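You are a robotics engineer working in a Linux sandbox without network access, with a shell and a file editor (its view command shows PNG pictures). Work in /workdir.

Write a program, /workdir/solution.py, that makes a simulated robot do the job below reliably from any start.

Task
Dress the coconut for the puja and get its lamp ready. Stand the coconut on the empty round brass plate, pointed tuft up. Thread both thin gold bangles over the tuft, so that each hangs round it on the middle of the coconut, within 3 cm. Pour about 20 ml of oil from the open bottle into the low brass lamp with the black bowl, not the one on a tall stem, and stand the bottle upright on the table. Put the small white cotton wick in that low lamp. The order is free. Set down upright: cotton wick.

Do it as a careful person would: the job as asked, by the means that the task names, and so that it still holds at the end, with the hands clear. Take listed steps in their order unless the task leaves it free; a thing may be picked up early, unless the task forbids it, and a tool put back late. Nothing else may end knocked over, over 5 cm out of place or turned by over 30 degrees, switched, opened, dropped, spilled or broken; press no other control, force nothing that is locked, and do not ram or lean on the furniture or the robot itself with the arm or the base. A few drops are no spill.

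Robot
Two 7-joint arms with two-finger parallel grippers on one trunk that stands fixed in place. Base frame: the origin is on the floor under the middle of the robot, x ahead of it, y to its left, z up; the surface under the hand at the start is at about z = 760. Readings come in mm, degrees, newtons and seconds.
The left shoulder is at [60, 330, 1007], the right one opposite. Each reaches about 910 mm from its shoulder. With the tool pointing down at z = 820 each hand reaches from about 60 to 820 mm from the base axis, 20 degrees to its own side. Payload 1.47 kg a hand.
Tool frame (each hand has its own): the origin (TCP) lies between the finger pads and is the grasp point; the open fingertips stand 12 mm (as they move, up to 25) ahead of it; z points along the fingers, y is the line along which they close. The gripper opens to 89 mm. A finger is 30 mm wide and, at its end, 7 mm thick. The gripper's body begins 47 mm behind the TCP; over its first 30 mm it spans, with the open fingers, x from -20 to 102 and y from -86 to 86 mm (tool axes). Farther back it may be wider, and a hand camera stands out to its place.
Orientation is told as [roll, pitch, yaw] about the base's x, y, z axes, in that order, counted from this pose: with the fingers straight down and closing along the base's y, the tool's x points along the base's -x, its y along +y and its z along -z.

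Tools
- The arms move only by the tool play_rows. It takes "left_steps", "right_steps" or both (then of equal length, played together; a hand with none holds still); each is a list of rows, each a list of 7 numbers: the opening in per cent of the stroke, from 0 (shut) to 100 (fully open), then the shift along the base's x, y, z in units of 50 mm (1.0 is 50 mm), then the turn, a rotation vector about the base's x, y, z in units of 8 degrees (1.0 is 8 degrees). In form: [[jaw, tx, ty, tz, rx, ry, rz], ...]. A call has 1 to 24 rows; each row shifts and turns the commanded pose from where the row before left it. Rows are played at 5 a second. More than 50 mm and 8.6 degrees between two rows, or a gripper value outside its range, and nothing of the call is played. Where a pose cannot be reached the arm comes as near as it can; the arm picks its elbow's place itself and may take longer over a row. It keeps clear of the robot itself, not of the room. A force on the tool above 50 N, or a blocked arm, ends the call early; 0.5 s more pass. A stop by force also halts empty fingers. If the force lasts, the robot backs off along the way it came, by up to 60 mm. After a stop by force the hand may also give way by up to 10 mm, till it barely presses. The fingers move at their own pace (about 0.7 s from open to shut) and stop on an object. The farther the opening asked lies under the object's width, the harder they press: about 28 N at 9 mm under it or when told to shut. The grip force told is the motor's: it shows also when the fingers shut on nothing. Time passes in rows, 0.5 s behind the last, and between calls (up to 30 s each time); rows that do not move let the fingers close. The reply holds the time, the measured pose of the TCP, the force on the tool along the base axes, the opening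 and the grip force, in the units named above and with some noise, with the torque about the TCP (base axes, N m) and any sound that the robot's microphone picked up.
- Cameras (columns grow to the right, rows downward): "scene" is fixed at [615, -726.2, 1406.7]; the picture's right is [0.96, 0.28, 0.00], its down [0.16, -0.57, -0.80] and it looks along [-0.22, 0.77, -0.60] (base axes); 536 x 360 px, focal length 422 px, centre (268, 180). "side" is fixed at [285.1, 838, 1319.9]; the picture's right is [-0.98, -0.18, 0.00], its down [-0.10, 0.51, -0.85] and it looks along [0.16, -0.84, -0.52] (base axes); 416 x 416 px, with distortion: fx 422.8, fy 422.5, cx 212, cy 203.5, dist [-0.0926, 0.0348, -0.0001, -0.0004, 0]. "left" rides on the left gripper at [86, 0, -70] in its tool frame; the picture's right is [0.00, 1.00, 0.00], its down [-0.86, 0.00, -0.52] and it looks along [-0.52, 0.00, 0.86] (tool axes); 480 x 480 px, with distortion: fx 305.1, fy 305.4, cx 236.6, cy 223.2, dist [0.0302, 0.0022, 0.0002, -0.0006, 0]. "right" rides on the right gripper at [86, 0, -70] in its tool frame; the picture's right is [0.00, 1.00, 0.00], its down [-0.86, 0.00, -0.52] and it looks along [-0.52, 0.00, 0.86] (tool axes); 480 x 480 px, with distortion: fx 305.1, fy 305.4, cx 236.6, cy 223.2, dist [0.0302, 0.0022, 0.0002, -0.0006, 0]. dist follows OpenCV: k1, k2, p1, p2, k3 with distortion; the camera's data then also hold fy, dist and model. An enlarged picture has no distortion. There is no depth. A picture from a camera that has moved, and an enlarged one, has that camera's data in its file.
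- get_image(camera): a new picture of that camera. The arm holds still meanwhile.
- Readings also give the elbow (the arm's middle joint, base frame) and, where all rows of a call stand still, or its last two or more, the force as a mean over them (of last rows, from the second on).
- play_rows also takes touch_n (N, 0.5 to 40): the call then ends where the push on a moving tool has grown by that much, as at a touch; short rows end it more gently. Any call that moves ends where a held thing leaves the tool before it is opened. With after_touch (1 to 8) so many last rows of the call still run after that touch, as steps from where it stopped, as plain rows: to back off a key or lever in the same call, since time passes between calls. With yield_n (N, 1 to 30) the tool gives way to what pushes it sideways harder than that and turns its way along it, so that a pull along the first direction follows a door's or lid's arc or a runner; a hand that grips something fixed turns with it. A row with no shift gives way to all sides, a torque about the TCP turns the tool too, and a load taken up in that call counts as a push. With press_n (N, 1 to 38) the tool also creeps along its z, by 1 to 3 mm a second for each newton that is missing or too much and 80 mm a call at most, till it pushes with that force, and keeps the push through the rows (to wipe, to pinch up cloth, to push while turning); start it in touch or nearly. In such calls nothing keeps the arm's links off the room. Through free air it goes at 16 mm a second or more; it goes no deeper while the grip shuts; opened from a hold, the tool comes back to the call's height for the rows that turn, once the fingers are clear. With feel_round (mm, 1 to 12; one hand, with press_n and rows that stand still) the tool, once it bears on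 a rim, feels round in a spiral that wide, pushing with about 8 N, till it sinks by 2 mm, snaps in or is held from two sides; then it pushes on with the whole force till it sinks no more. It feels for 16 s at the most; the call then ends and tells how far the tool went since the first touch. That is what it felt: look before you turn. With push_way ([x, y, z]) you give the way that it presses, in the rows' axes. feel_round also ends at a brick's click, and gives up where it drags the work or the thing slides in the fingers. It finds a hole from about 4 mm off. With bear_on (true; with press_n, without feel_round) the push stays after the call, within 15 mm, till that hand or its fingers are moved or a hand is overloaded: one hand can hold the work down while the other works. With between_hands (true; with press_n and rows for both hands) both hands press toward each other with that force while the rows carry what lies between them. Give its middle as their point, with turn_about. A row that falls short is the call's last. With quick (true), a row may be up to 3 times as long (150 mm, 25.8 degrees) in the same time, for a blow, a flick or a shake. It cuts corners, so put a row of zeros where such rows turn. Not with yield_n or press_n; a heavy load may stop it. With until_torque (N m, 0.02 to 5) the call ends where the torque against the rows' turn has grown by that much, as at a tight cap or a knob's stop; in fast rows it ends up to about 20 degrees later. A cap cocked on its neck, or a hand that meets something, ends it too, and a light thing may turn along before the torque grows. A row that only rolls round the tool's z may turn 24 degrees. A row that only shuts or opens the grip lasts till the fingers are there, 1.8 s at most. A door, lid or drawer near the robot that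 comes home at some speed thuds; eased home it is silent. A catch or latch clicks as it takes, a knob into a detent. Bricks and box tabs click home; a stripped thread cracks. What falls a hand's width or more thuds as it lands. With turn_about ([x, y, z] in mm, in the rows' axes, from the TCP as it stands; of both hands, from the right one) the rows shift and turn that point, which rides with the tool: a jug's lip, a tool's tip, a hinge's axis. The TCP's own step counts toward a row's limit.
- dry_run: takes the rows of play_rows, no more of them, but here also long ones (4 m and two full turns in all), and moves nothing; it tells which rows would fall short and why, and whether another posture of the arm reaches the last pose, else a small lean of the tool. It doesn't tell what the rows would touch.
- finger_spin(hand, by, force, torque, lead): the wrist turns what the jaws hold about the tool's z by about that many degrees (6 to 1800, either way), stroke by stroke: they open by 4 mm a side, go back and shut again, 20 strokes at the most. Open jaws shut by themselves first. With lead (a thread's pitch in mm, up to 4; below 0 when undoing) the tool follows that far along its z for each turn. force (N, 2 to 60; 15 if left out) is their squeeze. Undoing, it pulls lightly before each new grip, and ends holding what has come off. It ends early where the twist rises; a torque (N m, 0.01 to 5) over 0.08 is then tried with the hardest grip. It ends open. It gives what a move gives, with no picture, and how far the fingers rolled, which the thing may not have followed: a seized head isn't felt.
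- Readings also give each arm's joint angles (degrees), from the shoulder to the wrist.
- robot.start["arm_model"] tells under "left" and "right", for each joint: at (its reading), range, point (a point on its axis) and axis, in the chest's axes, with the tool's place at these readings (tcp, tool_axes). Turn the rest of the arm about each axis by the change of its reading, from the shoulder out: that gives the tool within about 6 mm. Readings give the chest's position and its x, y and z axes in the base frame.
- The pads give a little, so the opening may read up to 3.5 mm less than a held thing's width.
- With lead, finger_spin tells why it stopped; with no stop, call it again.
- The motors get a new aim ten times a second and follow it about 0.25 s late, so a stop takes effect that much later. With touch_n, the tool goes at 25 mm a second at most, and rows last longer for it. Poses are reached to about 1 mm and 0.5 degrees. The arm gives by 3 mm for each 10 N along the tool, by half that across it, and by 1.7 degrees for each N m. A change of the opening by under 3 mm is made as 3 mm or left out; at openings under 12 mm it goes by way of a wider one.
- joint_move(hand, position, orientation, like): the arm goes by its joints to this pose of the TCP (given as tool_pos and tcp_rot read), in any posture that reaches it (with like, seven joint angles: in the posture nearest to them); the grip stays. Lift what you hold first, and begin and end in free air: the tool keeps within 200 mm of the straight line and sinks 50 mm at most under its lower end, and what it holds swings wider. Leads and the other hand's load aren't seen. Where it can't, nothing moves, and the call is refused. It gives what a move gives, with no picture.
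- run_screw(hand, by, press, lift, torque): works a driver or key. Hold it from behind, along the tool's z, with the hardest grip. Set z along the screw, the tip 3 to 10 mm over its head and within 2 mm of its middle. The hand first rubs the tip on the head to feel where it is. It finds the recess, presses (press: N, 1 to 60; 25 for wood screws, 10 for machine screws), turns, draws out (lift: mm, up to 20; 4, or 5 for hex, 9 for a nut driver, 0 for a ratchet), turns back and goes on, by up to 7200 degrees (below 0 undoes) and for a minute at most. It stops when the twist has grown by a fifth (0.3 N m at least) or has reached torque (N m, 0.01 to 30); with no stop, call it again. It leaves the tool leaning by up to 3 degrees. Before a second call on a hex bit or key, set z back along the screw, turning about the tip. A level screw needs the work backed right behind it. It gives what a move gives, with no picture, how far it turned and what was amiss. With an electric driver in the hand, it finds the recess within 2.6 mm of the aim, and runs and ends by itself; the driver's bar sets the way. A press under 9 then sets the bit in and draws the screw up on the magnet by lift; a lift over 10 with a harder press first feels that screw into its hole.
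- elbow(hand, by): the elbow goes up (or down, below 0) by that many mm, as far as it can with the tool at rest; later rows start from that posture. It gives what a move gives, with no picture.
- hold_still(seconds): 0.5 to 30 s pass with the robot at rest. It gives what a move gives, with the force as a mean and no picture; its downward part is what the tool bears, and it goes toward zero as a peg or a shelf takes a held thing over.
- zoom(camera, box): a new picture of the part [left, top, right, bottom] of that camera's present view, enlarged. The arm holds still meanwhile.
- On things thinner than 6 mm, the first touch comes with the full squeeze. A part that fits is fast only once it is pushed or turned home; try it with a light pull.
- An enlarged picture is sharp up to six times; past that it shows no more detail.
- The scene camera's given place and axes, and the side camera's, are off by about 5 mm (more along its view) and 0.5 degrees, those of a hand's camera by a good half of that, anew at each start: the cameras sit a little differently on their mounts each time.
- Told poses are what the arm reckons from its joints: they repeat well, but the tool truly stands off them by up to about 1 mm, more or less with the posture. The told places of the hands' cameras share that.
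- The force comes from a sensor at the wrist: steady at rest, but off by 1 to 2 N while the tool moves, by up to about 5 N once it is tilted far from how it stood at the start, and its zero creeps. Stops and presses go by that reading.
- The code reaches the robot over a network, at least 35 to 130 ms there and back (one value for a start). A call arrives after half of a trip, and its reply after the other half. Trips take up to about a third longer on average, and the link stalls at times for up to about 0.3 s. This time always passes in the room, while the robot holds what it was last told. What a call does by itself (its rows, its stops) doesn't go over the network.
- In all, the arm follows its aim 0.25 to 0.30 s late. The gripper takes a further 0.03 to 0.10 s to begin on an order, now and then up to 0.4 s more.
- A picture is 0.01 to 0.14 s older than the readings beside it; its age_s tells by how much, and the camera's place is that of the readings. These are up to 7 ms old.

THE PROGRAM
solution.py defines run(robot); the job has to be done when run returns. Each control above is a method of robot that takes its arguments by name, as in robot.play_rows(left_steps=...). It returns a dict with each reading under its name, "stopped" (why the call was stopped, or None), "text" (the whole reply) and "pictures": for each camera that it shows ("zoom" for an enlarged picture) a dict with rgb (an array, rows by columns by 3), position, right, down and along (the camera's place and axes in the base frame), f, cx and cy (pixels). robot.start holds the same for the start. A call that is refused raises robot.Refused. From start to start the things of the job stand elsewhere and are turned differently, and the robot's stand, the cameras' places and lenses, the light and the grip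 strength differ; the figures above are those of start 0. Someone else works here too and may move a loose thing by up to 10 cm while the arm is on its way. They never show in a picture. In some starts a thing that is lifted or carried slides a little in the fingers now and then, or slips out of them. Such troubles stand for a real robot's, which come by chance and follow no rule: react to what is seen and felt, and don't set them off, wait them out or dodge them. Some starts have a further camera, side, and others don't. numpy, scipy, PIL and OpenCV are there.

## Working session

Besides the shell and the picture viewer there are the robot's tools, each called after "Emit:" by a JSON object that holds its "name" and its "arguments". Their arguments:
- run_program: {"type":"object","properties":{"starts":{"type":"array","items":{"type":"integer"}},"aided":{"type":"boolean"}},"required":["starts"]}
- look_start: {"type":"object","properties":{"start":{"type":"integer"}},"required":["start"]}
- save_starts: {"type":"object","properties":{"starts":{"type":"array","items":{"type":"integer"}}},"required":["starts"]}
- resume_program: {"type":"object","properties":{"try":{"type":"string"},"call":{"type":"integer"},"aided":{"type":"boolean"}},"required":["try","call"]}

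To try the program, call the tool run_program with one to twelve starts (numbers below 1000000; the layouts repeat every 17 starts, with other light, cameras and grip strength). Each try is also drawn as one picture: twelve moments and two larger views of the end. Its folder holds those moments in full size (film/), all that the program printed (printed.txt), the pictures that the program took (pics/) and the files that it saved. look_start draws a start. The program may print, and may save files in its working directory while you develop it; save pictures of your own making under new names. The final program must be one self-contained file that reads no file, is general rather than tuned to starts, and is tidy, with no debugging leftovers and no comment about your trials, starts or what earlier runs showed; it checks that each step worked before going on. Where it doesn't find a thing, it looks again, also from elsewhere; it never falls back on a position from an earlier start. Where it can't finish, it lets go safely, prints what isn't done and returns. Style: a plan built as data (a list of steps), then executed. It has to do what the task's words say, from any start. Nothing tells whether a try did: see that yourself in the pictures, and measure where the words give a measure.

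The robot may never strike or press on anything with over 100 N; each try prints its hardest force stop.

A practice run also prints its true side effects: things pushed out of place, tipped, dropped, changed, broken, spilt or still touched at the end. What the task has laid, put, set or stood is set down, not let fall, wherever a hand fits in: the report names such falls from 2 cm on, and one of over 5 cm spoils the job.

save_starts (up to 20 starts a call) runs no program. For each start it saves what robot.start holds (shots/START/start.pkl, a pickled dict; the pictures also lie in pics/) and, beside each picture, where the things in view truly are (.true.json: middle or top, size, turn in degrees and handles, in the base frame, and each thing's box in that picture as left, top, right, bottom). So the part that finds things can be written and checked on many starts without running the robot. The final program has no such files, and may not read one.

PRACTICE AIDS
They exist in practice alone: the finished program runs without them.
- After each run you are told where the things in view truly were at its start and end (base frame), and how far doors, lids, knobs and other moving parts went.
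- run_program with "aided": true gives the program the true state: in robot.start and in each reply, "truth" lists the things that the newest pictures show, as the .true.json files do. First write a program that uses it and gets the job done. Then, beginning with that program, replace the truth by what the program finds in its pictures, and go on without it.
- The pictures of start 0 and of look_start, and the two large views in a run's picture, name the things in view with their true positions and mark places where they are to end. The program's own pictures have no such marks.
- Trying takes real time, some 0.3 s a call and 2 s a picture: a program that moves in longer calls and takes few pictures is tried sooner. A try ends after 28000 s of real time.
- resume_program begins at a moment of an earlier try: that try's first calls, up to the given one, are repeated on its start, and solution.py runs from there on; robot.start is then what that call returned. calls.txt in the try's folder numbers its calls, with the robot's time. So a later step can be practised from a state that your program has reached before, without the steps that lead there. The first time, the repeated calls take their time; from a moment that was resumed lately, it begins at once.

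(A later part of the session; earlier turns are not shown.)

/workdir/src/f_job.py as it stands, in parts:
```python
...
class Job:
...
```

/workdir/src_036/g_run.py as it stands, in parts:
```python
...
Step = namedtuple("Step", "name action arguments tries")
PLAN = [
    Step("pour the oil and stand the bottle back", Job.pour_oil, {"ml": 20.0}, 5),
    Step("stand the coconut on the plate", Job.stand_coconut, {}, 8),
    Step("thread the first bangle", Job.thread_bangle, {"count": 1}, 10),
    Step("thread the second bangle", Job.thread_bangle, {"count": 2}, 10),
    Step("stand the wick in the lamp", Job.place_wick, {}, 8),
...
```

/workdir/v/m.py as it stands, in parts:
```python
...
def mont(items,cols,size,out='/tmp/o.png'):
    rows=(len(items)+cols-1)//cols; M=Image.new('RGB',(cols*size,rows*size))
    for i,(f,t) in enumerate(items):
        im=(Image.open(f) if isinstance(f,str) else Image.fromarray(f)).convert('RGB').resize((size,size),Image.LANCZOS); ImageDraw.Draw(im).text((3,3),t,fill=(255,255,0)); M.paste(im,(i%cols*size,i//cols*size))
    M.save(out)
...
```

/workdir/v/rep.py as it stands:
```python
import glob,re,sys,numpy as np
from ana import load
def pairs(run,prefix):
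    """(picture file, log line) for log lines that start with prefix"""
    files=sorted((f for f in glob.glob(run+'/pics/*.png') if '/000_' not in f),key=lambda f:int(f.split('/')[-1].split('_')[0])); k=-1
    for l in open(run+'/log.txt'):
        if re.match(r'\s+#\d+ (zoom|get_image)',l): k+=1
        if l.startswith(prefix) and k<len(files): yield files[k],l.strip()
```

Emit:
{"name": "run_program", "arguments": {"starts": [136,137,138,139,140,141,142,143,144,145,146,147]}}

```text
start 136: the program ran to its end; ended at 393 s after 310 calls; force stops 0; side effects: none; picture: runs/037_start136/film.png
truly, at the start (base frame, mm): coconut middle [473.0, 178.0, 838.0], turned 100.0 degrees; brass flower plate middle [545.0, -20.0, 769.0], turned -90.0 degrees; gold bangle middle [525.0, 370.0, 762.0], turned 53.0 degrees; gold bangle middle [485.0, -191.0, 762.0], turned 9.0 degrees; lamp oil bottle middle [647.0, -316.0, 834.0], turned -137.0 degrees; low brass lamp middle [584.0, -200.0, 781.0], turned -90.0 degrees; puja table top [770.0, 0.0, 760.0], turned -90.0 degrees; cotton wick middle [547.0, 286.0, 774.0], turned 120.0 degrees; kubera lamp top [590.0, -200.0, 782.0], turned -90.0 degrees; rose petal middle [699.0, 347.0, 766.0], turned 66.0 degrees; oil bottle cap middle [650.0, -420.0, 767.0], turned -90.0 degrees
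truly, at the end (base frame, mm): coconut middle [543.0, -19.0, 842.0], turned 99.0 degrees; brass flower plate middle [545.0, -20.0, 769.0], turned -90.0 degrees; gold bangle middle [541.0, -17.0, 878.0], turned 100.0 degrees; gold bangle middle [543.0, -21.0, 874.0], turned 5.0 degrees; lamp oil bottle middle [647.0, -316.0, 834.0], turned -137.0 degrees; low brass lamp middle [584.0, -200.0, 781.0], turned -90.0 degrees; puja table top [770.0, 0.0, 760.0], turned -90.0 degrees; cotton wick middle [591.0, -203.0, 796.0], turned 68.0 degrees; kubera lamp top [590.0, -200.0, 782.0], turned -90.0 degrees
truly, parts that move: locker door turns from 0 (shut) to 120 (open) degrees: 0 at the start, 0 to 0 on the way, 0 at the end; rubber key tag turns from 0 (shut) to 100 (open) degrees: -0 at the start, -0 to -0 on the way, -0 at the end; large split ring turns from 0 (shut) to 110 (open) degrees: -0 at the start, -0 to -0 on the way, -0 at the end; medallion turns from 0 (shut) to 100 (open) degrees: 0 at the start, 0 to 0 on the way, 0 at the end; cash box lock turns from 0 (shut) to 90 (open) degrees: 0 at the start, 0 to 0 on the way, 0 at the end
All steps are done.

start 137: the program ran to its end; ended at 661 s after 455 calls; force stops 0; side effects: none; picture: runs/037_start137/film.png
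truly, at the start (base frame, mm): coconut middle [580.0, 383.0, 838.0], turned 89.0 degrees; brass flower plate middle [545.0, 30.0, 769.0], turned -90.0 degrees; gold bangle middle [473.0, 240.0, 762.0], turned -89.0 degrees; gold bangle middle [487.0, -137.0, 762.0], turned 12.0 degrees; lamp oil bottle middle [481.0, -489.0, 834.0], turned 22.0 degrees; low brass lamp middle [647.0, -263.0, 781.0], turned 90.0 degrees; puja table top [770.0, 50.0, 760.0], turned -90.0 degrees; cotton wick middle [569.0, 515.0, 774.0], turned -169.0 degrees; kubera lamp top [641.0, -263.0, 782.0], turned 90.0 degrees; cash box lock middle [702.0, 605.0, 826.0], turned to 0.0 degrees (shut 0.0, open 90.0)
truly, at the end (base frame, mm): coconut middle [549.0, 28.0, 842.0], turned 90.0 degrees; brass flower plate middle [545.0, 30.0, 769.0], turned -90.0 degrees; gold bangle middle [547.0, 31.0, 878.0], turned -46.0 degrees; gold bangle middle [549.0, 27.0, 874.0], turned -37.0 degrees; lamp oil bottle middle [481.0, -489.0, 834.0], turned 22.0 degrees; low brass lamp middle [647.0, -263.0, 781.0], turned 90.0 degrees; puja table top [770.0, 50.0, 760.0], turned -90.0 degrees; cotton wick middle [642.0, -264.0, 796.0], turned 138.0 degrees; kubera lamp top [641.0, -263.0, 782.0], turned 90.0 degrees
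truly, parts that move: cash box lock turns from 0 (shut) to 90 (open) degrees: 0 at the start, 0 to 0 on the way, -0 at the end; locker door turns from 0 (shut) to 120 (open) degrees: 0 at the start, 0 to 0 on the way, 0 at the end; rubber key tag turns from 0 (shut) to 100 (open) degrees: -0 at the start, -0 to -0 on the way, -0 at the end; large split ring turns from 0 (shut) to 110 (open) degrees: -0 at the start, -0 to -0 on the way, -0 at the end; medallion turns from 0 (shut) to 100 (open) degrees: 0 at the start, 0 to 0 on the way, 0 at the end; cash box lid turns from 0 (shut) to 105 (open) degrees: -0 at the start, -0 to -0 on the way, -0 at the end
stand the coconut on the plate: stopped in row 18 (left hand): the force on the tool changed by as much as was asked; the commanded pose now lies on the row's line, as far along as the tool got
stand the coconut on the plate: stopped in row 18 (left hand): the force on the tool changed by as much as was asked; the commanded pose now lies on the row's line, as far along as the tool got
stand the coconut on the plate: stopped in row 19 (left hand): the force on the tool changed by as much as was asked; the commanded pose now lies on the row's line, as far along as the tool got
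stand the coconut on the plate: stopped in row 18 (left hand): the force on the tool changed by as much as was asked; the commanded pose now lies on the row's line, as far along as the tool got
stand the coconut on the plate: stopped in row 19 (left hand): the force on the tool changed by as much as was asked; the commanded pose now lies on the row's line, as far along as the tool got
stand the coconut on the plate: stopped in row 18 (left hand): the force on the tool changed by as much as was asked; the commanded pose now lies on the row's line, as far along as the tool got
All steps are done.

start 138: the program ran to its end; ended at 377 s after 304 calls; force stops 0; side effects: none; picture: runs/037_start138/film.png
truly, at the start (base frame, mm): coconut middle [580.0, 200.0, 838.0], turned -90.0 degrees; brass flower plate middle [545.0, 30.0, 769.0], turned -90.0 degrees; gold bangle middle [512.0, 398.0, 762.0], turned 98.0 degrees; gold bangle middle [433.0, -141.0, 762.0], turned -35.0 degrees; lamp oil bottle middle [569.0, -323.0, 834.0], turned -61.0 degrees; low brass lamp middle [421.0, -304.0, 781.0], turned 2.0 degrees; puja table top [770.0, 50.0, 760.0], turned -90.0 degrees; cotton wick middle [397.0, 415.0, 774.0], turned -178.0 degrees; kubera lamp top [421.0, -298.0, 782.0], turned 2.0 degrees; cash box lock middle [702.0, 605.0, 826.0], turned to 0.0 degrees (shut 0.0, open 90.0); cash box lid middle [746.0, 605.0, 840.0], turned to -0.0 degrees (shut 0.0, open 105.0); cash box middle [745.0, 605.0, 790.0], turned -90.0 degrees
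truly, at the end (base frame, mm): coconut middle [539.0, 33.0, 842.0], turned -86.0 degrees; brass flower plate middle [545.0, 30.0, 769.0], turned -90.0 degrees; gold bangle middle [535.0, 34.0, 878.0], turned 148.0 degrees; gold bangle middle [538.0, 32.0, 874.0], turned -56.0 degrees; lamp oil bottle middle [569.0, -324.0, 834.0], turned -66.0 degrees; low brass lamp middle [421.0, -304.0, 781.0], turned 2.0 degrees; puja table top [770.0, 50.0, 760.0], turned -90.0 degrees; cotton wick middle [424.0, -297.0, 796.0], turned 111.0 degrees; kubera lamp top [421.0, -298.0, 782.0], turned 2.0 degrees
truly, parts that move: cash box lock turns from 0 (shut) to 90 (open) degrees: 0 at the start, 0 to 0 on the way, 0 at the end; cash box lid turns from 0 (shut) to 105 (open) degrees: -0 at the start, -0 to -0 on the way, -0 at the end; right table drawer slides from 0 (shut) to 260 (open) mm: 0 at the start, 0 to 0 on the way, 0 at the end; locker door turns from 0 (shut) to 120 (open) degrees: 0 at the start, 0 to 0 on the way, 0 at the end; rubber key tag turns from 0 (shut) to 100 (open) degrees: -0 at the start, -0 to -0 on the way, -0 at the end; large split ring turns from 0 (shut) to 110 (open) degrees: -0 at the start, -0 to -0 on the way, -0 at the end; medallion turns from 0 (shut) to 100 (open) degrees: 0 at the start, 0 to 0 on the way, 0 at the end; left table drawer slides from 0 (shut) to 260 (open) mm: 0 at the start, 0 to 0 on the way, 0 at the end
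All steps are done.

start 139: the program ran to its end; ended at 403 s after 299 calls; force stops 0; side effects: none; picture: runs/037_start139/film.png
truly, at the start (base frame, mm): coconut middle [560.0, 274.0, 838.0], turned -3.0 degrees; brass flower plate middle [485.0, 7.0, 769.0], turned 33.0 degrees; gold bangle middle [433.0, 361.0, 762.0], turned 129.0 degrees; gold bangle middle [408.0, -211.0, 762.0], turned 148.0 degrees; lamp oil bottle middle [470.0, -475.0, 834.0], turned 141.0 degrees; low brass lamp middle [445.0, -353.0, 781.0], turned -7.0 degrees; puja table top [770.0, 50.0, 760.0], turned -90.0 degrees; cotton wick middle [545.0, 381.0, 774.0], turned 141.0 degrees; kubera lamp top [446.0, -347.0, 782.0], turned -7.0 degrees; rubber key tag middle [761.0, 47.0, 783.0], turned to -0.0 degrees (shut 0.0, open 100.0); large split ring middle [776.0, 32.0, 769.0], turned to -0.0 degrees (shut 0.0, open 110.0); dimple key middle [783.0, 68.0, 768.0], turned -5.0 degrees
truly, at the end (base frame, mm): coconut middle [488.0, 11.0, 842.0], turned -5.0 degrees; brass flower plate middle [485.0, 7.0, 769.0], turned 33.0 degrees; gold bangle middle [487.0, 15.0, 878.0], turned 180.0 degrees; gold bangle middle [488.0, 10.0, 874.0], turned 115.0 degrees; lamp oil bottle middle [472.0, -478.0, 834.0], turned 141.0 degrees; low brass lamp middle [445.0, -353.0, 781.0], turned -7.0 degrees; puja table top [770.0, 50.0, 760.0], turned -90.0 degrees; cotton wick middle [448.0, -348.0, 796.0], turned 51.0 degrees; kubera lamp top [446.0, -347.0, 782.0], turned -7.0 degrees
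truly, parts that move: rubber key tag turns from 0 (shut) to 100 (open) degrees: -0 at the start, -0 to -0 on the way, -0 at the end; large split ring turns from 0 (shut) to 110 (open) degrees: -0 at the start, -0 to -0 on the way, -0 at the end; medallion turns from 0 (shut) to 100 (open) degrees: 0 at the start, 0 to 0 on the way, 0 at the end
All steps are done.

start 140: the program ran to its end; ended at 397 s after 305 calls; force stops 0; side effects: none; picture: runs/037_start140/film.png
truly, at the start (base frame, mm): coconut middle [529.0, 201.0, 838.0], turned -107.0 degrees; brass flower plate middle [545.0, 30.0, 769.0], turned -90.0 degrees; gold bangle middle [475.0, 333.0, 762.0], turned 0.0 degrees; gold bangle middle [418.0, -161.0, 762.0], turned -65.0 degrees; lamp oil bottle middle [426.0, -397.0, 834.0], turned -117.0 degrees; low brass lamp middle [550.0, -290.0, 781.0], turned -137.0 degrees; puja table top [770.0, 50.0, 760.0], turned -90.0 degrees; cotton wick middle [630.0, 363.0, 774.0], turned -159.0 degrees; kubera lamp top [554.0, -294.0, 782.0], turned -137.0 degrees
truly, at the end (base frame, mm): coconut middle [549.0, 32.0, 842.0], turned -106.0 degrees; brass flower plate middle [545.0, 30.0, 769.0], turned -90.0 degrees; gold bangle middle [546.0, 36.0, 878.0], turned 44.0 degrees; gold bangle middle [548.0, 31.0, 874.0], turned -83.0 degrees; lamp oil bottle middle [426.0, -396.0, 834.0], turned -117.0 degrees; low brass lamp middle [550.0, -290.0, 781.0], turned -137.0 degrees; puja table top [770.0, 50.0, 760.0], turned -90.0 degrees; cotton wick middle [556.0, -293.0, 796.0], turned 125.0 degrees; kubera lamp top [554.0, -294.0, 782.0], turned -137.0 degrees
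truly, parts that move: locker door turns from 0 (shut) to 120 (open) degrees: 0 at the start, 0 to 0 on the way, 0 at the end; rubber key tag turns from 0 (shut) to 100 (open) degrees: -0 at the start, -0 to -0 on the way, -0 at the end; large split ring turns from 0 (shut) to 110 (open) degrees: -0 at the start, -0 to -0 on the way, -0 at the end; medallion turns from 0 (shut) to 100 (open) degrees: 0 at the start, 0 to 0 on the way, 0 at the end
All steps are done.

start 141: the program ran to its end; ended at 443 s after 340 calls; force stops 0; side effects: none; picture: runs/037_start141/film.png
truly, at the start (base frame, mm): coconut middle [530.0, 150.0, 838.0], turned -90.0 degrees; brass flower plate middle [495.0, -20.0, 769.0], turned -90.0 degrees; gold bangle middle [385.0, 322.0, 762.0], turned -148.0 degrees; gold bangle middle [393.0, -233.0, 762.0], turned -64.0 degrees; lamp oil bottle middle [409.0, -338.0, 834.0], turned 100.0 degrees; low brass lamp middle [534.0, -200.0, 781.0], turned -90.0 degrees; puja table top [720.0, 0.0, 760.0], turned -90.0 degrees; cotton wick middle [463.0, 230.0, 774.0], turned -7.0 degrees; kubera lamp top [540.0, -200.0, 782.0], turned -90.0 degrees
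truly, at the end (base frame, mm): coconut middle [497.0, -20.0, 842.0], turned -87.0 degrees; brass flower plate middle [495.0, -20.0, 769.0], turned -90.0 degrees; gold bangle middle [493.0, -19.0, 878.0], turned 96.0 degrees; gold bangle middle [494.0, -19.0, 874.0], turned -96.0 degrees; lamp oil bottle middle [412.0, -339.0, 834.0], turned 92.0 degrees; low brass lamp middle [534.0, -200.0, 781.0], turned -90.0 degrees; puja table top [720.0, 0.0, 760.0], turned -90.0 degrees; cotton wick middle [538.0, -195.0, 796.0], turned -59.0 degrees; kubera lamp top [540.0, -200.0, 782.0], turned -90.0 degrees
truly, parts that move: rubber key tag turns from 0 (shut) to 100 (open) degrees: -0 at the start, -0 to -0 on the way, -0 at the end; large split ring turns from 0 (shut) to 110 (open) degrees: -0 at the start, -0 to -0 on the way, -0 at the end; medallion turns from 0 (shut) to 100 (open) degrees: 0 at the start, 0 to 0 on the way, 0 at the end; small split ring turns from 0 (shut) to 80 (open) degrees: -0 at the start, -0 to -0 on the way, -0 at the end
thread the second bangle: stopped in row 12 (left hand): the held thing left the tool; the commanded pose is now the measured one
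All steps are done.

start 142: the program ran to its end; ended at 373 s after 299 calls; force stops 0; side effects: none; picture: runs/037_start142/film.png
truly, at the start (base frame, mm): coconut middle [580.0, 200.0, 838.0], turned -90.0 degrees; brass flower plate middle [545.0, 30.0, 769.0], turned -90.0 degrees; gold bangle middle [440.0, 211.0, 762.0], turned -8.0 degrees; gold bangle middle [421.0, -221.0, 762.0], turned -96.0 degrees; lamp oil bottle middle [431.0, -437.0, 834.0], turned 156.0 degrees; low brass lamp middle [534.0, -166.0, 781.0], turned -167.0 degrees; puja table top [770.0, 50.0, 760.0], turned -90.0 degrees; cotton wick middle [538.0, 370.0, 774.0], turned -144.0 degrees; kubera lamp top [535.0, -171.0, 782.0], turned -167.0 degrees; left table drawer middle [550.0, 330.0, 663.0], slid to 0.0 (shut 0.0, open 260.0)
truly, at the end (base frame, mm): coconut middle [542.0, 28.0, 842.0], turned -91.0 degrees; brass flower plate middle [545.0, 30.0, 769.0], turned -90.0 degrees; gold bangle middle [538.0, 28.0, 878.0], turned 15.0 degrees; gold bangle middle [542.0, 29.0, 874.0], turned -127.0 degrees; lamp oil bottle middle [434.0, -439.0, 834.0], turned 155.0 degrees; low brass lamp middle [534.0, -166.0, 781.0], turned -167.0 degrees; puja table top [770.0, 50.0, 760.0], turned -90.0 degrees; cotton wick middle [536.0, -170.0, 796.0], turned 157.0 degrees; kubera lamp top [535.0, -171.0, 782.0], turned -167.0 degrees
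truly, parts that move: left table drawer slides from 0 (shut) to 260 (open) mm: 0 at the start, 0 to 0 on the way, 0 at the end; right table drawer slides from 0 (shut) to 260 (open) mm: 0 at the start, 0 to 0 on the way, 0 at the end; rubber key tag turns from 0 (shut) to 100 (open) degrees: -0 at the start, -0 to -0 on the way, -0 at the end; large split ring turns from 0 (shut) to 110 (open) degrees: -0 at the start, -0 to -0 on the way, -0 at the end; medallion turns from 0 (shut) to 100 (open) degrees: 0 at the start, 0 to 0 on the way, 0 at the end
All steps are done.

start 143: the program ran to its end; ended at 376 s after 303 calls; force stops 0; side effects: none; picture: runs/037_start143/film.png
truly, at the start (base frame, mm): coconut middle [578.0, 129.0, 838.0], turned 84.0 degrees; brass flower plate middle [545.0, -70.0, 769.0], turned -90.0 degrees; gold bangle middle [428.0, 198.0, 762.0], turned 52.0 degrees; gold bangle middle [559.0, -330.0, 762.0], turned 108.0 degrees; lamp oil bottle middle [441.0, -512.0, 834.0], turned 55.0 degrees; low brass lamp middle [425.0, -350.0, 781.0], turned -39.0 degrees; puja table top [770.0, -50.0, 760.0], turned -90.0 degrees; cotton wick middle [499.0, 258.0, 774.0], turned -173.0 degrees; kubera lamp top [429.0, -345.0, 782.0], turned -39.0 degrees
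truly, at the end (base frame, mm): coconut middle [542.0, -65.0, 842.0], turned 85.0 degrees; brass flower plate middle [545.0, -70.0, 769.0], turned -90.0 degrees; gold bangle middle [542.0, -60.0, 878.0], turned 83.0 degrees; gold bangle middle [541.0, -65.0, 874.0], turned 42.0 degrees; lamp oil bottle middle [442.0, -512.0, 834.0], turned 54.0 degrees; low brass lamp middle [425.0, -350.0, 781.0], turned -39.0 degrees; puja table top [770.0, -50.0, 760.0], turned -90.0 degrees; cotton wick middle [431.0, -344.0, 796.0], turned 129.0 degrees; kubera lamp top [429.0, -345.0, 782.0], turned -39.0 degrees
truly, parts that move: rubber key tag turns from 0 (shut) to 100 (open) degrees: -0 at the start, -0 to -0 on the way, -0 at the end; large split ring turns from 0 (shut) to 110 (open) degrees: -0 at the start, -0 to -0 on the way, -0 at the end; medallion turns from 0 (shut) to 100 (open) degrees: 0 at the start, 0 to 0 on the way, 0 at the end; locker door turns from 0 (shut) to 120 (open) degrees: 0 at the start, 0 to 0 on the way, 0 at the end
All steps are done.

start 144: the program ran to its end; ended at 377 s after 305 calls; force stops 0; side effects: none; picture: runs/037_start144/film.png
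truly, at the start (base frame, mm): coconut middle [530.0, 200.0, 838.0], turned -90.0 degrees; brass flower plate middle [495.0, 30.0, 769.0], turned -90.0 degrees; gold bangle middle [375.0, 254.0, 762.0], turned 126.0 degrees; gold bangle middle [382.0, -275.0, 762.0], turned -59.0 degrees; lamp oil bottle middle [576.0, -306.0, 834.0], turned -74.0 degrees; low brass lamp middle [389.0, -161.0, 781.0], turned 7.0 degrees; puja table top [720.0, 50.0, 760.0], turned -90.0 degrees; cotton wick middle [520.0, 377.0, 774.0], turned 144.0 degrees; kubera lamp top [388.0, -155.0, 782.0], turned 7.0 degrees; oil bottle cap middle [600.0, -370.0, 767.0], turned -90.0 degrees; rubber key tag middle [711.0, 47.0, 783.0], turned to -0.0 degrees (shut 0.0, open 100.0)
truly, at the end (base frame, mm): coconut middle [496.0, 30.0, 842.0], turned -90.0 degrees; brass flower plate middle [495.0, 30.0, 769.0], turned -90.0 degrees; gold bangle middle [497.0, 31.0, 873.0], turned 156.0 degrees; gold bangle middle [496.0, 26.0, 878.0], turned -92.0 degrees; lamp oil bottle middle [578.0, -307.0, 834.0], turned -74.0 degrees; low brass lamp middle [389.0, -161.0, 781.0], turned 7.0 degrees; puja table top [720.0, 50.0, 760.0], turned -90.0 degrees; cotton wick middle [392.0, -158.0, 796.0], turned 85.0 degrees; kubera lamp top [388.0, -155.0, 782.0], turned 7.0 degrees; oil bottle cap middle [600.0, -370.0, 767.0], turned -90.0 degrees
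truly, parts that move: rubber key tag turns from 0 (shut) to 100 (open) degrees: -0 at the start, -0 to -0 on the way, -0 at the end; locker lock turns from 0 (shut) to 90 (open) degrees: 0 at the start, 0 to 0 on the way, 0 at the end; locker door turns from 0 (shut) to 120 (open) degrees: 0 at the start, 0 to 0 on the way, 0 at the end; left table drawer slides from 0 (shut) to 260 (open) mm: 0 at the start, 0 to 0 on the way, 0 at the end; large split ring turns from 0 (shut) to 110 (open) degrees: -0 at the start, -0 to -0 on the way, -0 at the end; medallion turns from 0 (shut) to 100 (open) degrees: 0 at the start, 0 to 0 on the way, 0 at the end; cash box lock turns from 0 (shut) to 90 (open) degrees: 0 at the start, 0 to 0 on the way, 0 at the end; cash box lid turns from 0 (shut) to 105 (open) degrees: -0 at the start, -0 to -0 on the way, -0 at the end
All steps are done.

start 145: the program ran to its end; ended at 445 s after 352 calls; force stops 0; side effects: none; picture: runs/037_start145/film.png
truly, at the start (base frame, mm): coconut middle [512.0, 159.0, 838.0], turned -61.0 degrees; brass flower plate middle [595.0, -20.0, 769.0], turned -90.0 degrees; gold bangle middle [466.0, 330.0, 762.0], turned 35.0 degrees; gold bangle middle [438.0, -100.0, 762.0], turned 92.0 degrees; lamp oil bottle middle [469.0, -322.0, 834.0], turned 138.0 degrees; low brass lamp middle [592.0, -410.0, 781.0], turned -39.0 degrees; puja table top [820.0, 0.0, 760.0], turned -90.0 degrees; cotton wick middle [653.0, 458.0, 774.0], turned -18.0 degrees; kubera lamp top [596.0, -405.0, 782.0], turned -39.0 degrees
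truly, at the end (base frame, mm): coconut middle [597.0, -20.0, 842.0], turned -62.0 degrees; brass flower plate middle [595.0, -20.0, 769.0], turned -90.0 degrees; gold bangle middle [596.0, -20.0, 878.0], turned 72.0 degrees; gold bangle middle [595.0, -19.0, 874.0], turned 106.0 degrees; lamp oil bottle middle [471.0, -318.0, 834.0], turned 137.0 degrees; low brass lamp middle [592.0, -410.0, 781.0], turned -39.0 degrees; puja table top [820.0, 0.0, 760.0], turned -90.0 degrees; cotton wick middle [597.0, -405.0, 796.0], turned -63.0 degrees; kubera lamp top [596.0, -405.0, 782.0], turned -39.0 degrees
truly, parts that move: right table drawer slides from 0 (shut) to 260 (open) mm: 0 at the start, 0 to 0 on the way, 0 at the end; locker door turns from 0 (shut) to 120 (open) degrees: 0 at the start, 0 to 0 on the way, 0 at the end; rubber key tag turns from 0 (shut) to 100 (open) degrees: -0 at the start, -0 to -0 on the way, -0 at the end; large split ring turns from 0 (shut) to 110 (open) degrees: -0 at the start, -0 to -0 on the way, -0 at the end; medallion turns from 0 (shut) to 100 (open) degrees: 0 at the start, 0 to 0 on the way, 0 at the end; left table drawer slides from 0 (shut) to 260 (open) mm: 0 at the start, 0 to 0 on the way, 0 at the end; cash box lock turns from 0 (shut) to 90 (open) degrees: 0 at the start, 0 to 0 on the way, 0 at the end; cash box lid turns from 0 (shut) to 105 (open) degrees: -0 at the start, -0 to -0 on the way, -0 at the end
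stand the wick in the lamp: stopped in row 6 (right hand): the held thing left the tool; the commanded pose is now the measured one
All steps are done.

start 146: the program ran to its end; ended at 535 s after 371 calls; force stops 0; side effects: none; picture: runs/037_start146/film.png
truly, at the start (base frame, mm): coconut middle [571.0, 185.0, 838.0], turned 4.0 degrees; brass flower plate middle [545.0, -20.0, 769.0], turned -90.0 degrees; gold bangle middle [435.0, 140.0, 762.0], turned 30.0 degrees; gold bangle middle [473.0, -179.0, 762.0], turned 19.0 degrees; lamp oil bottle middle [541.0, -448.0, 834.0], turned -106.0 degrees; low brass lamp middle [561.0, -342.0, 781.0], turned 151.0 degrees; puja table top [770.0, 0.0, 760.0], turned -90.0 degrees; cotton wick middle [499.0, 328.0, 774.0], turned 13.0 degrees; kubera lamp top [558.0, -347.0, 782.0], turned 151.0 degrees; cash box lock middle [702.0, 555.0, 826.0], turned to 0.0 degrees (shut 0.0, open 90.0); cash box lid middle [746.0, 555.0, 840.0], turned to -0.0 degrees (shut 0.0, open 105.0)
truly, at the end (base frame, mm): coconut middle [544.0, -20.0, 842.0], turned 2.0 degrees; brass flower plate middle [545.0, -20.0, 769.0], turned -90.0 degrees; gold bangle middle [541.0, -20.0, 878.0], turned 150.0 degrees; gold bangle middle [543.0, -22.0, 874.0], turned 5.0 degrees; lamp oil bottle middle [543.0, -449.0, 834.0], turned -106.0 degrees; low brass lamp middle [561.0, -342.0, 781.0], turned 151.0 degrees; puja table top [770.0, 0.0, 760.0], turned -90.0 degrees; cotton wick middle [559.0, -347.0, 796.0], turned -33.0 degrees; kubera lamp top [558.0, -347.0, 782.0], turned 151.0 degrees
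truly, parts that move: cash box lock turns from 0 (shut) to 90 (open) degrees: 0 at the start, 0 to 0 on the way, 0 at the end; cash box lid turns from 0 (shut) to 105 (open) degrees: -0 at the start, -0 to -0 on the way, -0 at the end; locker door turns from 0 (shut) to 120 (open) degrees: 0 at the start, 0 to 0 on the way, 0 at the end; rubber key tag turns from 0 (shut) to 100 (open) degrees: -0 at the start, -0 to -0 on the way, -0 at the end; large split ring turns from 0 (shut) to 110 (open) degrees: -0 at the start, -0 to -0 on the way, -0 at the end; medallion turns from 0 (shut) to 100 (open) degrees: 0 at the start, 0 to 0 on the way, 0 at the end
thread the second bangle: stopped in row 6 (left hand): the held thing left the tool; the commanded pose is now the measured one
thread the second bangle: stopped in row 21 (left hand): the held thing left the tool; the commanded pose is now the measured one
stand the wick in the lamp: the wick is not where it was
All steps are done.

start 147: the program ran to its end; ended at 415 s after 328 calls; force stops 0; side effects: none; picture: runs/037_start147/film.png
truly, at the start (base frame, mm): coconut middle [581.0, 327.0, 838.0], turned 166.0 degrees; brass flower plate middle [595.0, 30.0, 769.0], turned -90.0 degrees; gold bangle middle [447.0, 241.0, 762.0], turned 25.0 degrees; gold bangle middle [456.0, -187.0, 762.0], turned -52.0 degrees; lamp oil bottle middle [622.0, -279.0, 834.0], turned 44.0 degrees; low brass lamp middle [562.0, -141.0, 781.0], turned -173.0 degrees; puja table top [820.0, 50.0, 760.0], turned -90.0 degrees; cotton wick middle [646.0, 421.0, 774.0], turned -119.0 degrees; kubera lamp top [563.0, -147.0, 782.0], turned -173.0 degrees; left table drawer middle [600.0, 330.0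, 663.0], slid to 0.0 (shut 0.0, open 260.0); right table drawer middle [600.0, -230.0, 663.0], slid to 0.0 (shut 0.0, open 260.0); oil bottle cap middle [700.0, -370.0, 767.0], turned -90.0 degrees
truly, at the end (base frame, mm): coconut middle [594.0, 26.0, 842.0], turned 166.0 degrees; brass flower plate middle [595.0, 30.0, 769.0], turned -90.0 degrees; gold bangle middle [594.0, 26.0, 873.0], turned 49.0 degrees; gold bangle middle [593.0, 25.0, 877.0], turned -31.0 degrees; lamp oil bottle middle [623.0, -278.0, 834.0], turned 51.0 degrees; low brass lamp middle [562.0, -141.0, 781.0], turned -173.0 degrees; puja table top [820.0, 50.0, 760.0], turned -90.0 degrees; cotton wick middle [566.0, -147.0, 796.0], turned -165.0 degrees; kubera lamp top [563.0, -147.0, 782.0], turned -173.0 degrees
truly, parts that move: left table drawer slides from 0 (shut) to 260 (open) mm: 0 at the start, 0 to 0 on the way, 0 at the end; right table drawer slides from 0 (shut) to 260 (open) mm: 0 at the start, 0 to 0 on the way, 0 at the end; locker door turns from 0 (shut) to 120 (open) degrees: 0 at the start, 0 to 0 on the way, 0 at the end; rubber key tag turns from 0 (shut) to 100 (open) degrees: -0 at the start, -0 to -0 on the way, -0 at the end; large split ring turns from 0 (shut) to 110 (open) degrees: -0 at the start, -0 to -0 on the way, -0 at the end; medallion turns from 0 (shut) to 100 (open) degrees: 0 at the start, 0 to 0 on the way, 0 at the end
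thread the second bangle: stopped in row 4 (right hand): the held thing left the tool; the commanded pose is now the measured one
All steps are done.
```

View /workdir/runs/037_start137/film.png

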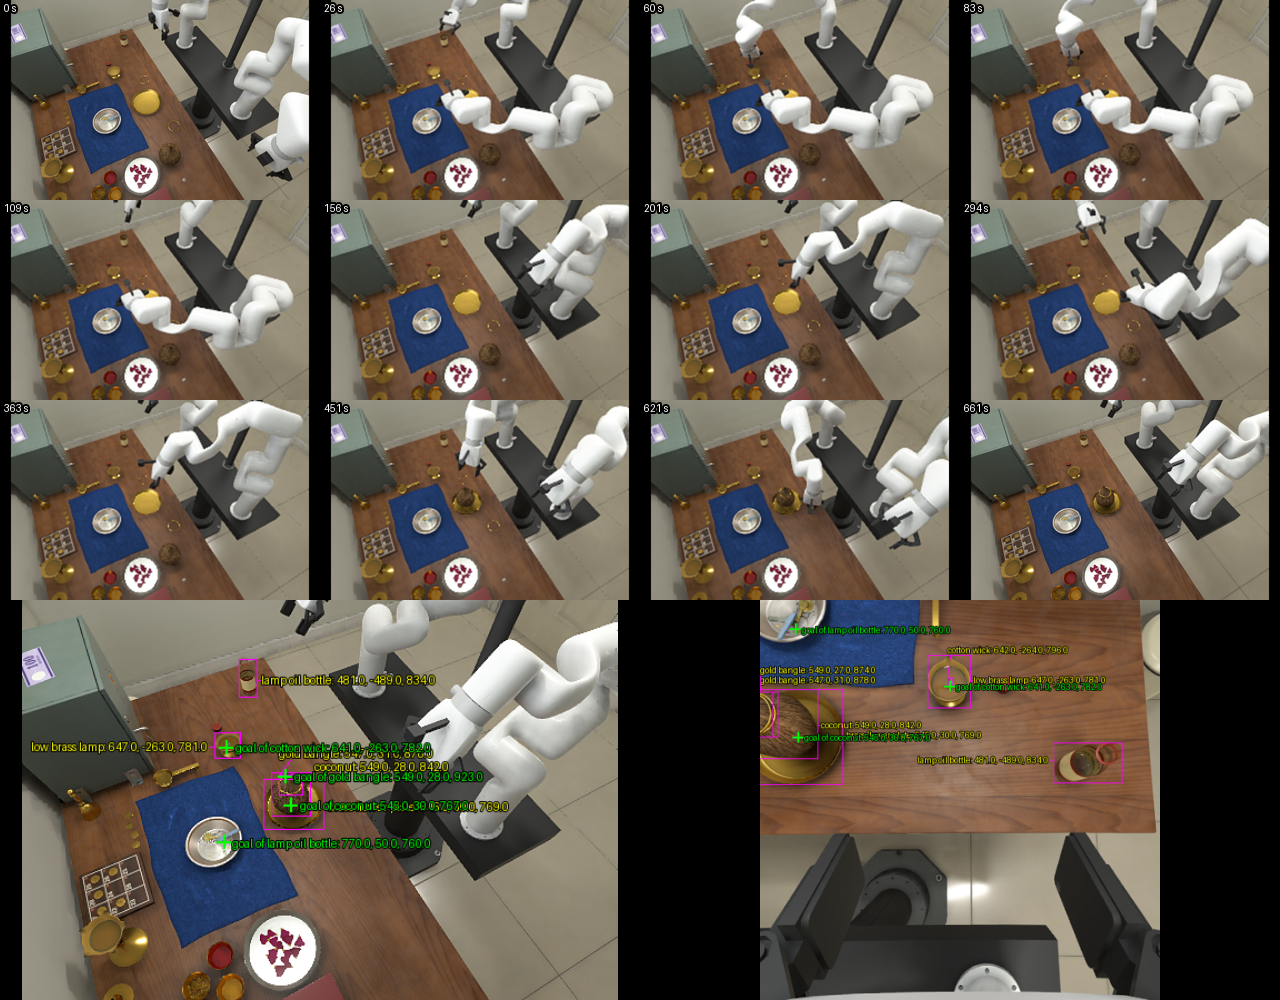

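```bash
cd /workdir; grep -n "" runs/037_start137/calls.txt | sed -n 120,175p | cut -c1-200; ls runs/037_start137/pics | sed -n 1,200p | grep png | tr '\n' ' '
```

```text
120:120 125.0 s play_rows
121:121 128.4 s joint_move
122:122 131.5 s joint_move
123:123 131.7 s dry_run
124:124 136.2 s play_rows
125:125 137.0 s play_rows
126:126 137.1 s get_image
127:127 138.3 s play_rows
128:128 138.3 s get_image
129:129 139.5 s play_rows
130:130 139.6 s get_image
131:131 140.7 s play_rows
132:132 140.8 s get_image
133:133 141.2 s get_image
134:134 147.2 s play_rows
135:135 149.7 s play_rows
136:136 154.9 s play_rows
137:137 155.8 s play_rows
138:138 155.8 s get_image
139:139 156.0 s get_image
140:140 160.3 s play_rows
141:141 160.4 s zoom
142:142 163.8 s play_rows
143:143 163.9 s zoom
144:144 166.6 s play_rows
145:145 169.1 s joint_move
146:146 172.2 s joint_move
147:147 172.4 s dry_run
148:148 176.9 s play_rows
149:149 177.8 s play_rows
150:150 177.9 s get_image
151:151 179.0 s play_rows
152:152 179.1 s get_image
153:153 180.2 s play_rows
154:154 180.3 s get_image
155:155 181.4 s play_rows
156:156 181.5 s get_image
157:157 181.8 s get_image
158:158 187.8 s play_rows
159:159 190.2 s play_rows
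160:160 195.4 s play_rows
161:161 196.3 s play_rows
162:162 196.4 s get_image
163:163 196.5 s get_image
164:164 201.0 s play_rows
165:165 201.1 s zoom
166:166 204.6 s play_rows
167:167 204.7 s zoom
168:168 207.3 s play_rows
169:169 209.8 s joint_move
170:170 213.0 s joint_move
171:171 213.1 s dry_run
172:172 217.6 s play_rows
173:173 218.5 s play_rows
174:174 218.6 s get_image
175:175 219.7 s play_rows
000_left.png 000_right.png 000_scene.png 000_side.png 004_left.png 005_right.png 008_zoom.png 010_zoom.png 015_zoom.png 017_right.png 020_right.png 022_right.png 025_right.png 026_right.png 029_right.png 032_right.png 034_right.png 037_right.png 038_zoom.png 042_zoom.png 044_zoom.png 046_zoom.png 048_zoom.png 050_zoom.png 052_zoom.png 055_zoom.png 057_zoom.png 059_zoom.png 061_zoom.png 063_zoom.png 065_zoom.png 068_zoom.png 070_zoom.png 072_zoom.png 074_zoom.png 076_zoom.png 078_zoom.png 081_zoom.png 083_zoom.png 085_zoom.png 087_zoom.png 089_zoom.png 091_zoom.png 094_zoom.png 096_zoom.png 098_zoom.png 100_zoom.png 102_zoom.png 104_zoom.png 107_zoom.png 109_zoom.png 111_zoom.png 115_zoom.png 129_zoom.png 132_left.png 134_right.png 136_zoom.png 139_zoom.png 147_left.png 149_left.png 152_left.png 154_left.png 155_right.png 162_left.png 163_right.png 165_zoom.png 167_zoom.png 176_left.png 178_left.png 180_left.png 182_left.png 183_right.png 189_left.png 190_right.png 193_zoom.png 195_zoom.png 203_left.png 205_left.png 207_left.png 209_left.png 210_right.png 216_left.png 217_right.png 220_zoom.png 222_zoom.png 230_left.png 232_left.png 234_left.png 236_left.png 237_right.png 243_left.png 244_right.png 246_zoom.png 248_zoom.png 256_left.png 258_left.png 260_left.png 262_left.png 263_right.png 269_left.png 
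```

```bash
cd /workdir; cat v/m.py; python3 - <<'E'
import sys; sys.path.insert(0,'v')
from m import mont
d='runs/037_start137/pics/'
mont([d+n for n in ['132_left.png','139_zoom.png','154_left.png','155_right.png','182_left.png','262_left.png']],3,420)
E
ls runs/037_start137/ runs/037_start137/film
```

```text
import sys; sys.path.insert(0,'/workdir'); sys.path.insert(0,'/workdir/v')
from rep import pairs
from PIL import Image, ImageDraw
import glob
def mont(items,cols,size,out='/tmp/o.png'):
    rows=(len(items)+cols-1)//cols; M=Image.new('RGB',(cols*size,rows*size))
    for i,(f,t) in enumerate(items):
        im=(Image.open(f) if isinstance(f,str) else Image.fromarray(f)).convert('RGB').resize((size,size),Image.LANCZOS); ImageDraw.Draw(im).text((3,3),t,fill=(255,255,0)); M.paste(im,(i%cols*size,i//cols*size))
    M.save(out)
if __name__=='__main__':
    items=[]
    for run in sorted(glob.glob('runs/'+sys.argv[1])):
        for f,l in pairs(run,sys.argv[2]):
            if len(sys.argv)<6 or sys.argv[5] in l: items.append((f,run[-3:]+' '+f.split('/')[-1][:3]))
    mont(items[:30],int(sys.argv[3]),int(sys.argv[4])); print(len(items))
runs/037_start137/:
calls.txt
film
film.png
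pics
printed.txt
solution.py

runs/037_start137/film:
00_0s.png
01_26s.png
02_60s.png
03_83s.png
04_109s.png
05_156s.png
06_201s.png
07_294s.png
08_363s.png
09_451s.png
10_621s.png
11_661s.pngTraceback (most recent call last):
  File "<stdin>", line 4, in <module>
  File "/workdir/v/m.py", line 7, in mont
    for i,(f,t) in enumerate(items):
          ^^^^^
ValueError: too many values to unpack (expected 2)
```

View /tmp/o.png

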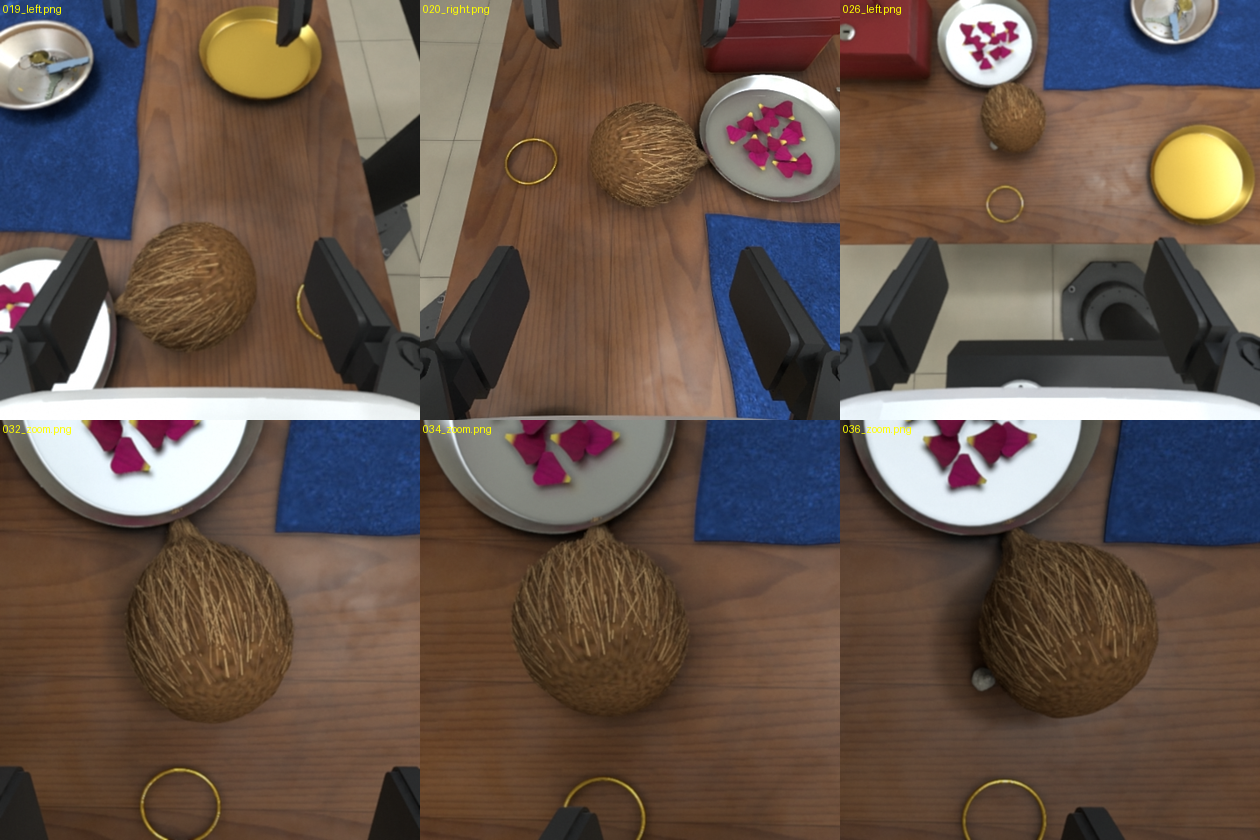

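```bash
cd /workdir; python3 - <<'E'
import sys; sys.path.insert(0,'v')
from m import mont
d='runs/037_start137/pics/'
mont([(d+n,n) for n in ['132_left.png','139_zoom.png','154_left.png','155_right.png','182_left.png','262_left.png']],3,420)
E
```

```text
(no output)
```

View /tmp/o.png

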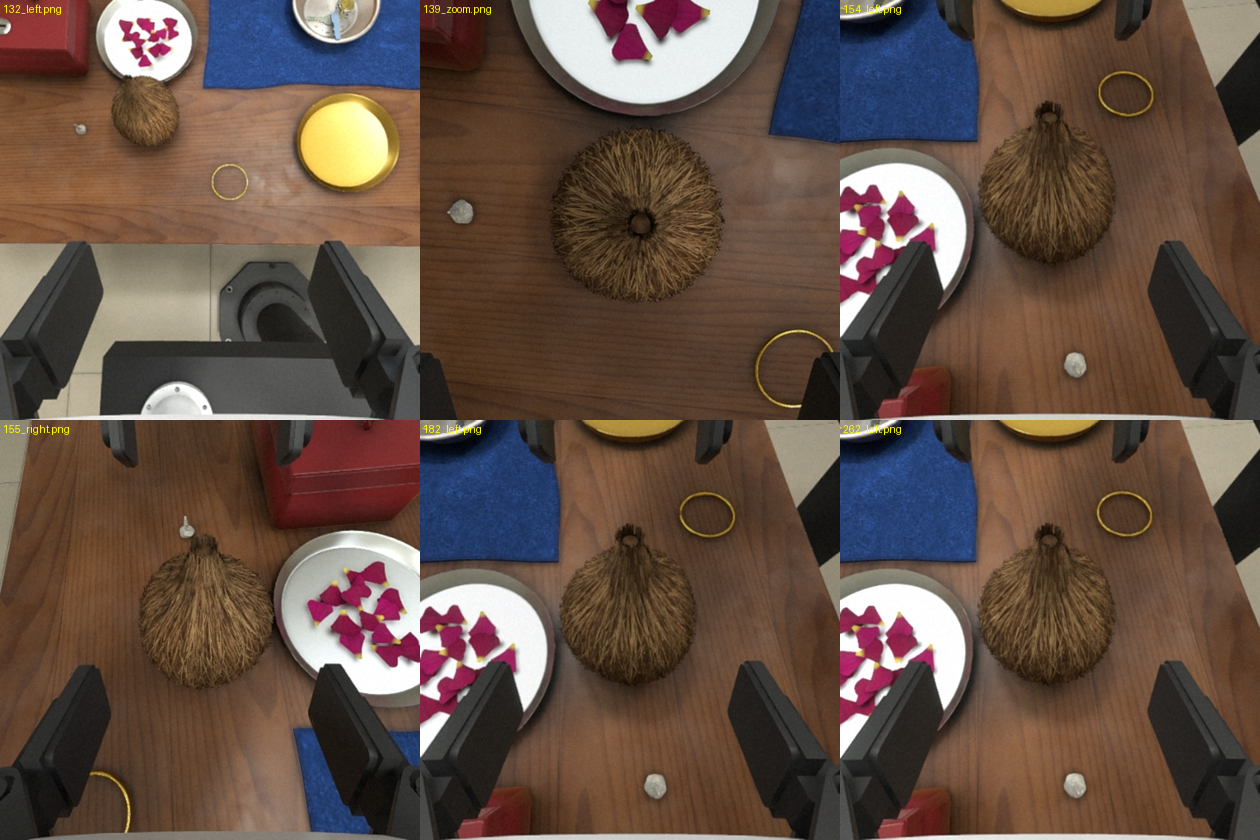

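```bash
cd /workdir; cat src/dev.py; cat build.py; cat hooks/roll2.py | head -60
```

```text
_LOG = None
def dbg(*a):
    if _LOG:
        with np.printoptions(precision=1, suppress=True, legacy='1.25'):
            print(*a, file=_LOG, flush=True)
class _Proxy:
    def __init__(s, r): s.r = r; s.start = r.start; s.Refused = r.Refused; s.n = 0
    def __getattr__(s, name):
        def f(**k):
            s.n += 1
            r = getattr(s.r, name)(**k)
            if name == 'play_rows':
                o = [f"#{s.n} t{r['t']}", len(k.get('left_steps') or k.get('right_steps'))]
                for h in ('left', 'right'):
                    if h + '_steps' in k:
                        o += [h[0], r[h+'_tool_pos'], 'F', r[h+'_wrist_force'], 'w', r[h+'_width'], 'J', [round(j) for j in r[h+'_joint angles']]]
                if r['stopped']: o.append('STOP ' + r['stopped'][:110])
                o += [l[:200] for l in r['text'].split('\n') if 'short' in l or 'sound' in l or 'heard' in l]
                dbg('   ', *o)
            elif name in ('get_image', 'zoom'): dbg('    ', f"#{s.n}", name, k['camera'])
            return r
        return f
def dbg_start(robot):
    global _LOG
    _LOG = open('log.txt', 'w')
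    return _Proxy(robot)

def dbg_rel(job, hand, name):
    if 'truth' not in job.body.robot.start: return ''
    t = job.body.robot.get_image(camera=hand.name).get('truth'); t = t['things'] if isinstance(t, dict) else t
    p = hand.read('tool_pos')
    b = sorted([x for x in t if name in x['name']], key=lambda x: np.linalg.norm(np.array(x['centre']) - p))
    return [(hand.pose.axes.T @ (np.array(x['centre']) - p), x['centre'][2], x['tilt']) for x in b[:1]]
import glob,sys,re
src=''.join(open(f).read() for f in sorted(glob.glob('/workdir/src/[a-z]_*.py')))
if sys.argv[1:]==['final']:
    src=''.join(l for l in src.splitlines(True) if not re.match(r'\s*dbg\(',l) and not l.rstrip().endswith('# dbg'))
else:
    src+='\n\n'+open('/workdir/src/dev.py').read()+''.join('\n'+open(f).read() for f in sys.argv[1:])
open('/workdir/solution.py','w').write(src); compile(src,'s','exec'); print(src.count('\n'),'lines')
def _tip(job, turn, far):
    c, plate = job.coconut_and_plate()
    body = job.body; hand = body.nearest(c)
    job.survey("coconut")
    def cost(h): return sum(max(0, 100 - apart(c + d * way(h), p)) for d in (70, 150, 210) for k in ("plate", "wick", "bottle", "lamp") for p in job.scene.things[k]) + max(0, 430 - (c + 120 * way(h))[0]) + 3 * max(0, (c + 200 * way(h))[0] - 620)
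    h = min(range(turn, turn + 180, 10), key=cost)
    hh = near_heading(h, hand.facing(c))
    if abs(hh - hand.facing(c)) > 90: hh = near_heading(h + 180, hand.facing(c))
    p = Pose.placing(np.array([0, 0, 18.]), c + 142 * UP, hh, 0)
    body.travel({hand: p}, speed=45); body.grip(hand, 0)
    body.play({hand: [Pose.placing(np.array([0, 0, 18.]), c + 52 * UP + 52 * math.radians(far * s) * way(h) + 90 * slant(h, far * s), hh, 0) for s in eased(20)]})
    body.grip(hand, 60); body.forces(2)
    job.withdraw()
    _tr(job, f'tipped {h} {far}')
PLAN[:] = [s for turn, far in ((90, 85), (30, 80), (150, 90)) for s in (Step('tip', _tip, {'turn': turn, 'far': far}, 1), Step('up', Job.coconut_and_plate, {}, 4))]
```

```bash
cd /workdir; cat > hooks/coco.py <<'E'
PLAN[:] = [Step("coconut", Job.stand_coconut, {}, 3)]
E
python3 build.py hooks/coco.py
```

```text
1299 lines
```

Emit:
{"name": "resume_program", "arguments": {"try": "037_start137", "call": 120, "aided": true}}

```text
start 137: the program ran to its end; ended at 248 s after 72 calls; force stops 0; side effects: none; picture: runs/038_start137/film.png
truly, at the start (base frame, mm): coconut middle [580.0, 383.0, 838.0], turned 89.0 degrees; brass flower plate middle [545.0, 30.0, 769.0], turned -90.0 degrees; gold bangle middle [473.0, 240.0, 762.0], turned -89.0 degrees; gold bangle middle [487.0, -137.0, 762.0], turned 12.0 degrees; lamp oil bottle middle [481.0, -489.0, 834.0], turned 22.0 degrees; low brass lamp middle [647.0, -263.0, 781.0], turned 90.0 degrees; puja table top [770.0, 50.0, 760.0], turned -90.0 degrees; cotton wick middle [569.0, 515.0, 774.0], turned -169.0 degrees; kubera lamp top [641.0, -263.0, 782.0], turned 90.0 degrees; cash box lock middle [702.0, 605.0, 826.0], turned to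 0.0 degrees (shut 0.0, open 90.0)
truly, at the end (base frame, mm): coconut middle [580.0, 383.0, 838.0], turned 89.0 degrees; brass flower plate middle [545.0, 30.0, 769.0], turned -90.0 degrees; gold bangle middle [473.0, 240.0, 762.0], turned -89.0 degrees; gold bangle middle [487.0, -137.0, 762.0], turned 12.0 degrees; lamp oil bottle middle [481.0, -489.0, 834.0], turned 22.0 degrees; low brass lamp middle [647.0, -263.0, 781.0], turned 90.0 degrees; puja table top [770.0, 50.0, 760.0], turned -90.0 degrees; cotton wick middle [569.0, 515.0, 774.0], turned -169.0 degrees; kubera lamp top [641.0, -263.0, 782.0], turned 90.0 degrees
truly, parts that move: cash box lock turns from 0 (shut) to 90 (open) degrees: 0 at the start, 0 to 0 on the way, -0 at the end; locker door turns from 0 (shut) to 120 (open) degrees: 0 at the start, 0 to 0 on the way, 0 at the end; rubber key tag turns from 0 (shut) to 100 (open) degrees: -0 at the start, -0 to -0 on the way, -0 at the end; large split ring turns from 0 (shut) to 110 (open) degrees: -0 at the start, -0 to -0 on the way, -0 at the end; medallion turns from 0 (shut) to 100 (open) degrees: 0 at the start, 0 to 0 on the way, 0 at the end; cash box lid turns from 0 (shut) to 105 (open) degrees: -0 at the start, -0 to -0 on the way, -0 at the end
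coconut: stopped in row 18 (left hand): the force on the tool changed by as much as was asked; the commanded pose now lies on the row's line, as far along as the tool got
coconut: stopped in row 18 (left hand): the force on the tool changed by as much as was asked; the commanded pose now lies on the row's line, as far along as the tool got
coconut: stopped in row 19 (left hand): the force on the tool changed by as much as was asked; the commanded pose now lies on the row's line, as far along as the tool got
Not done: coconut
```

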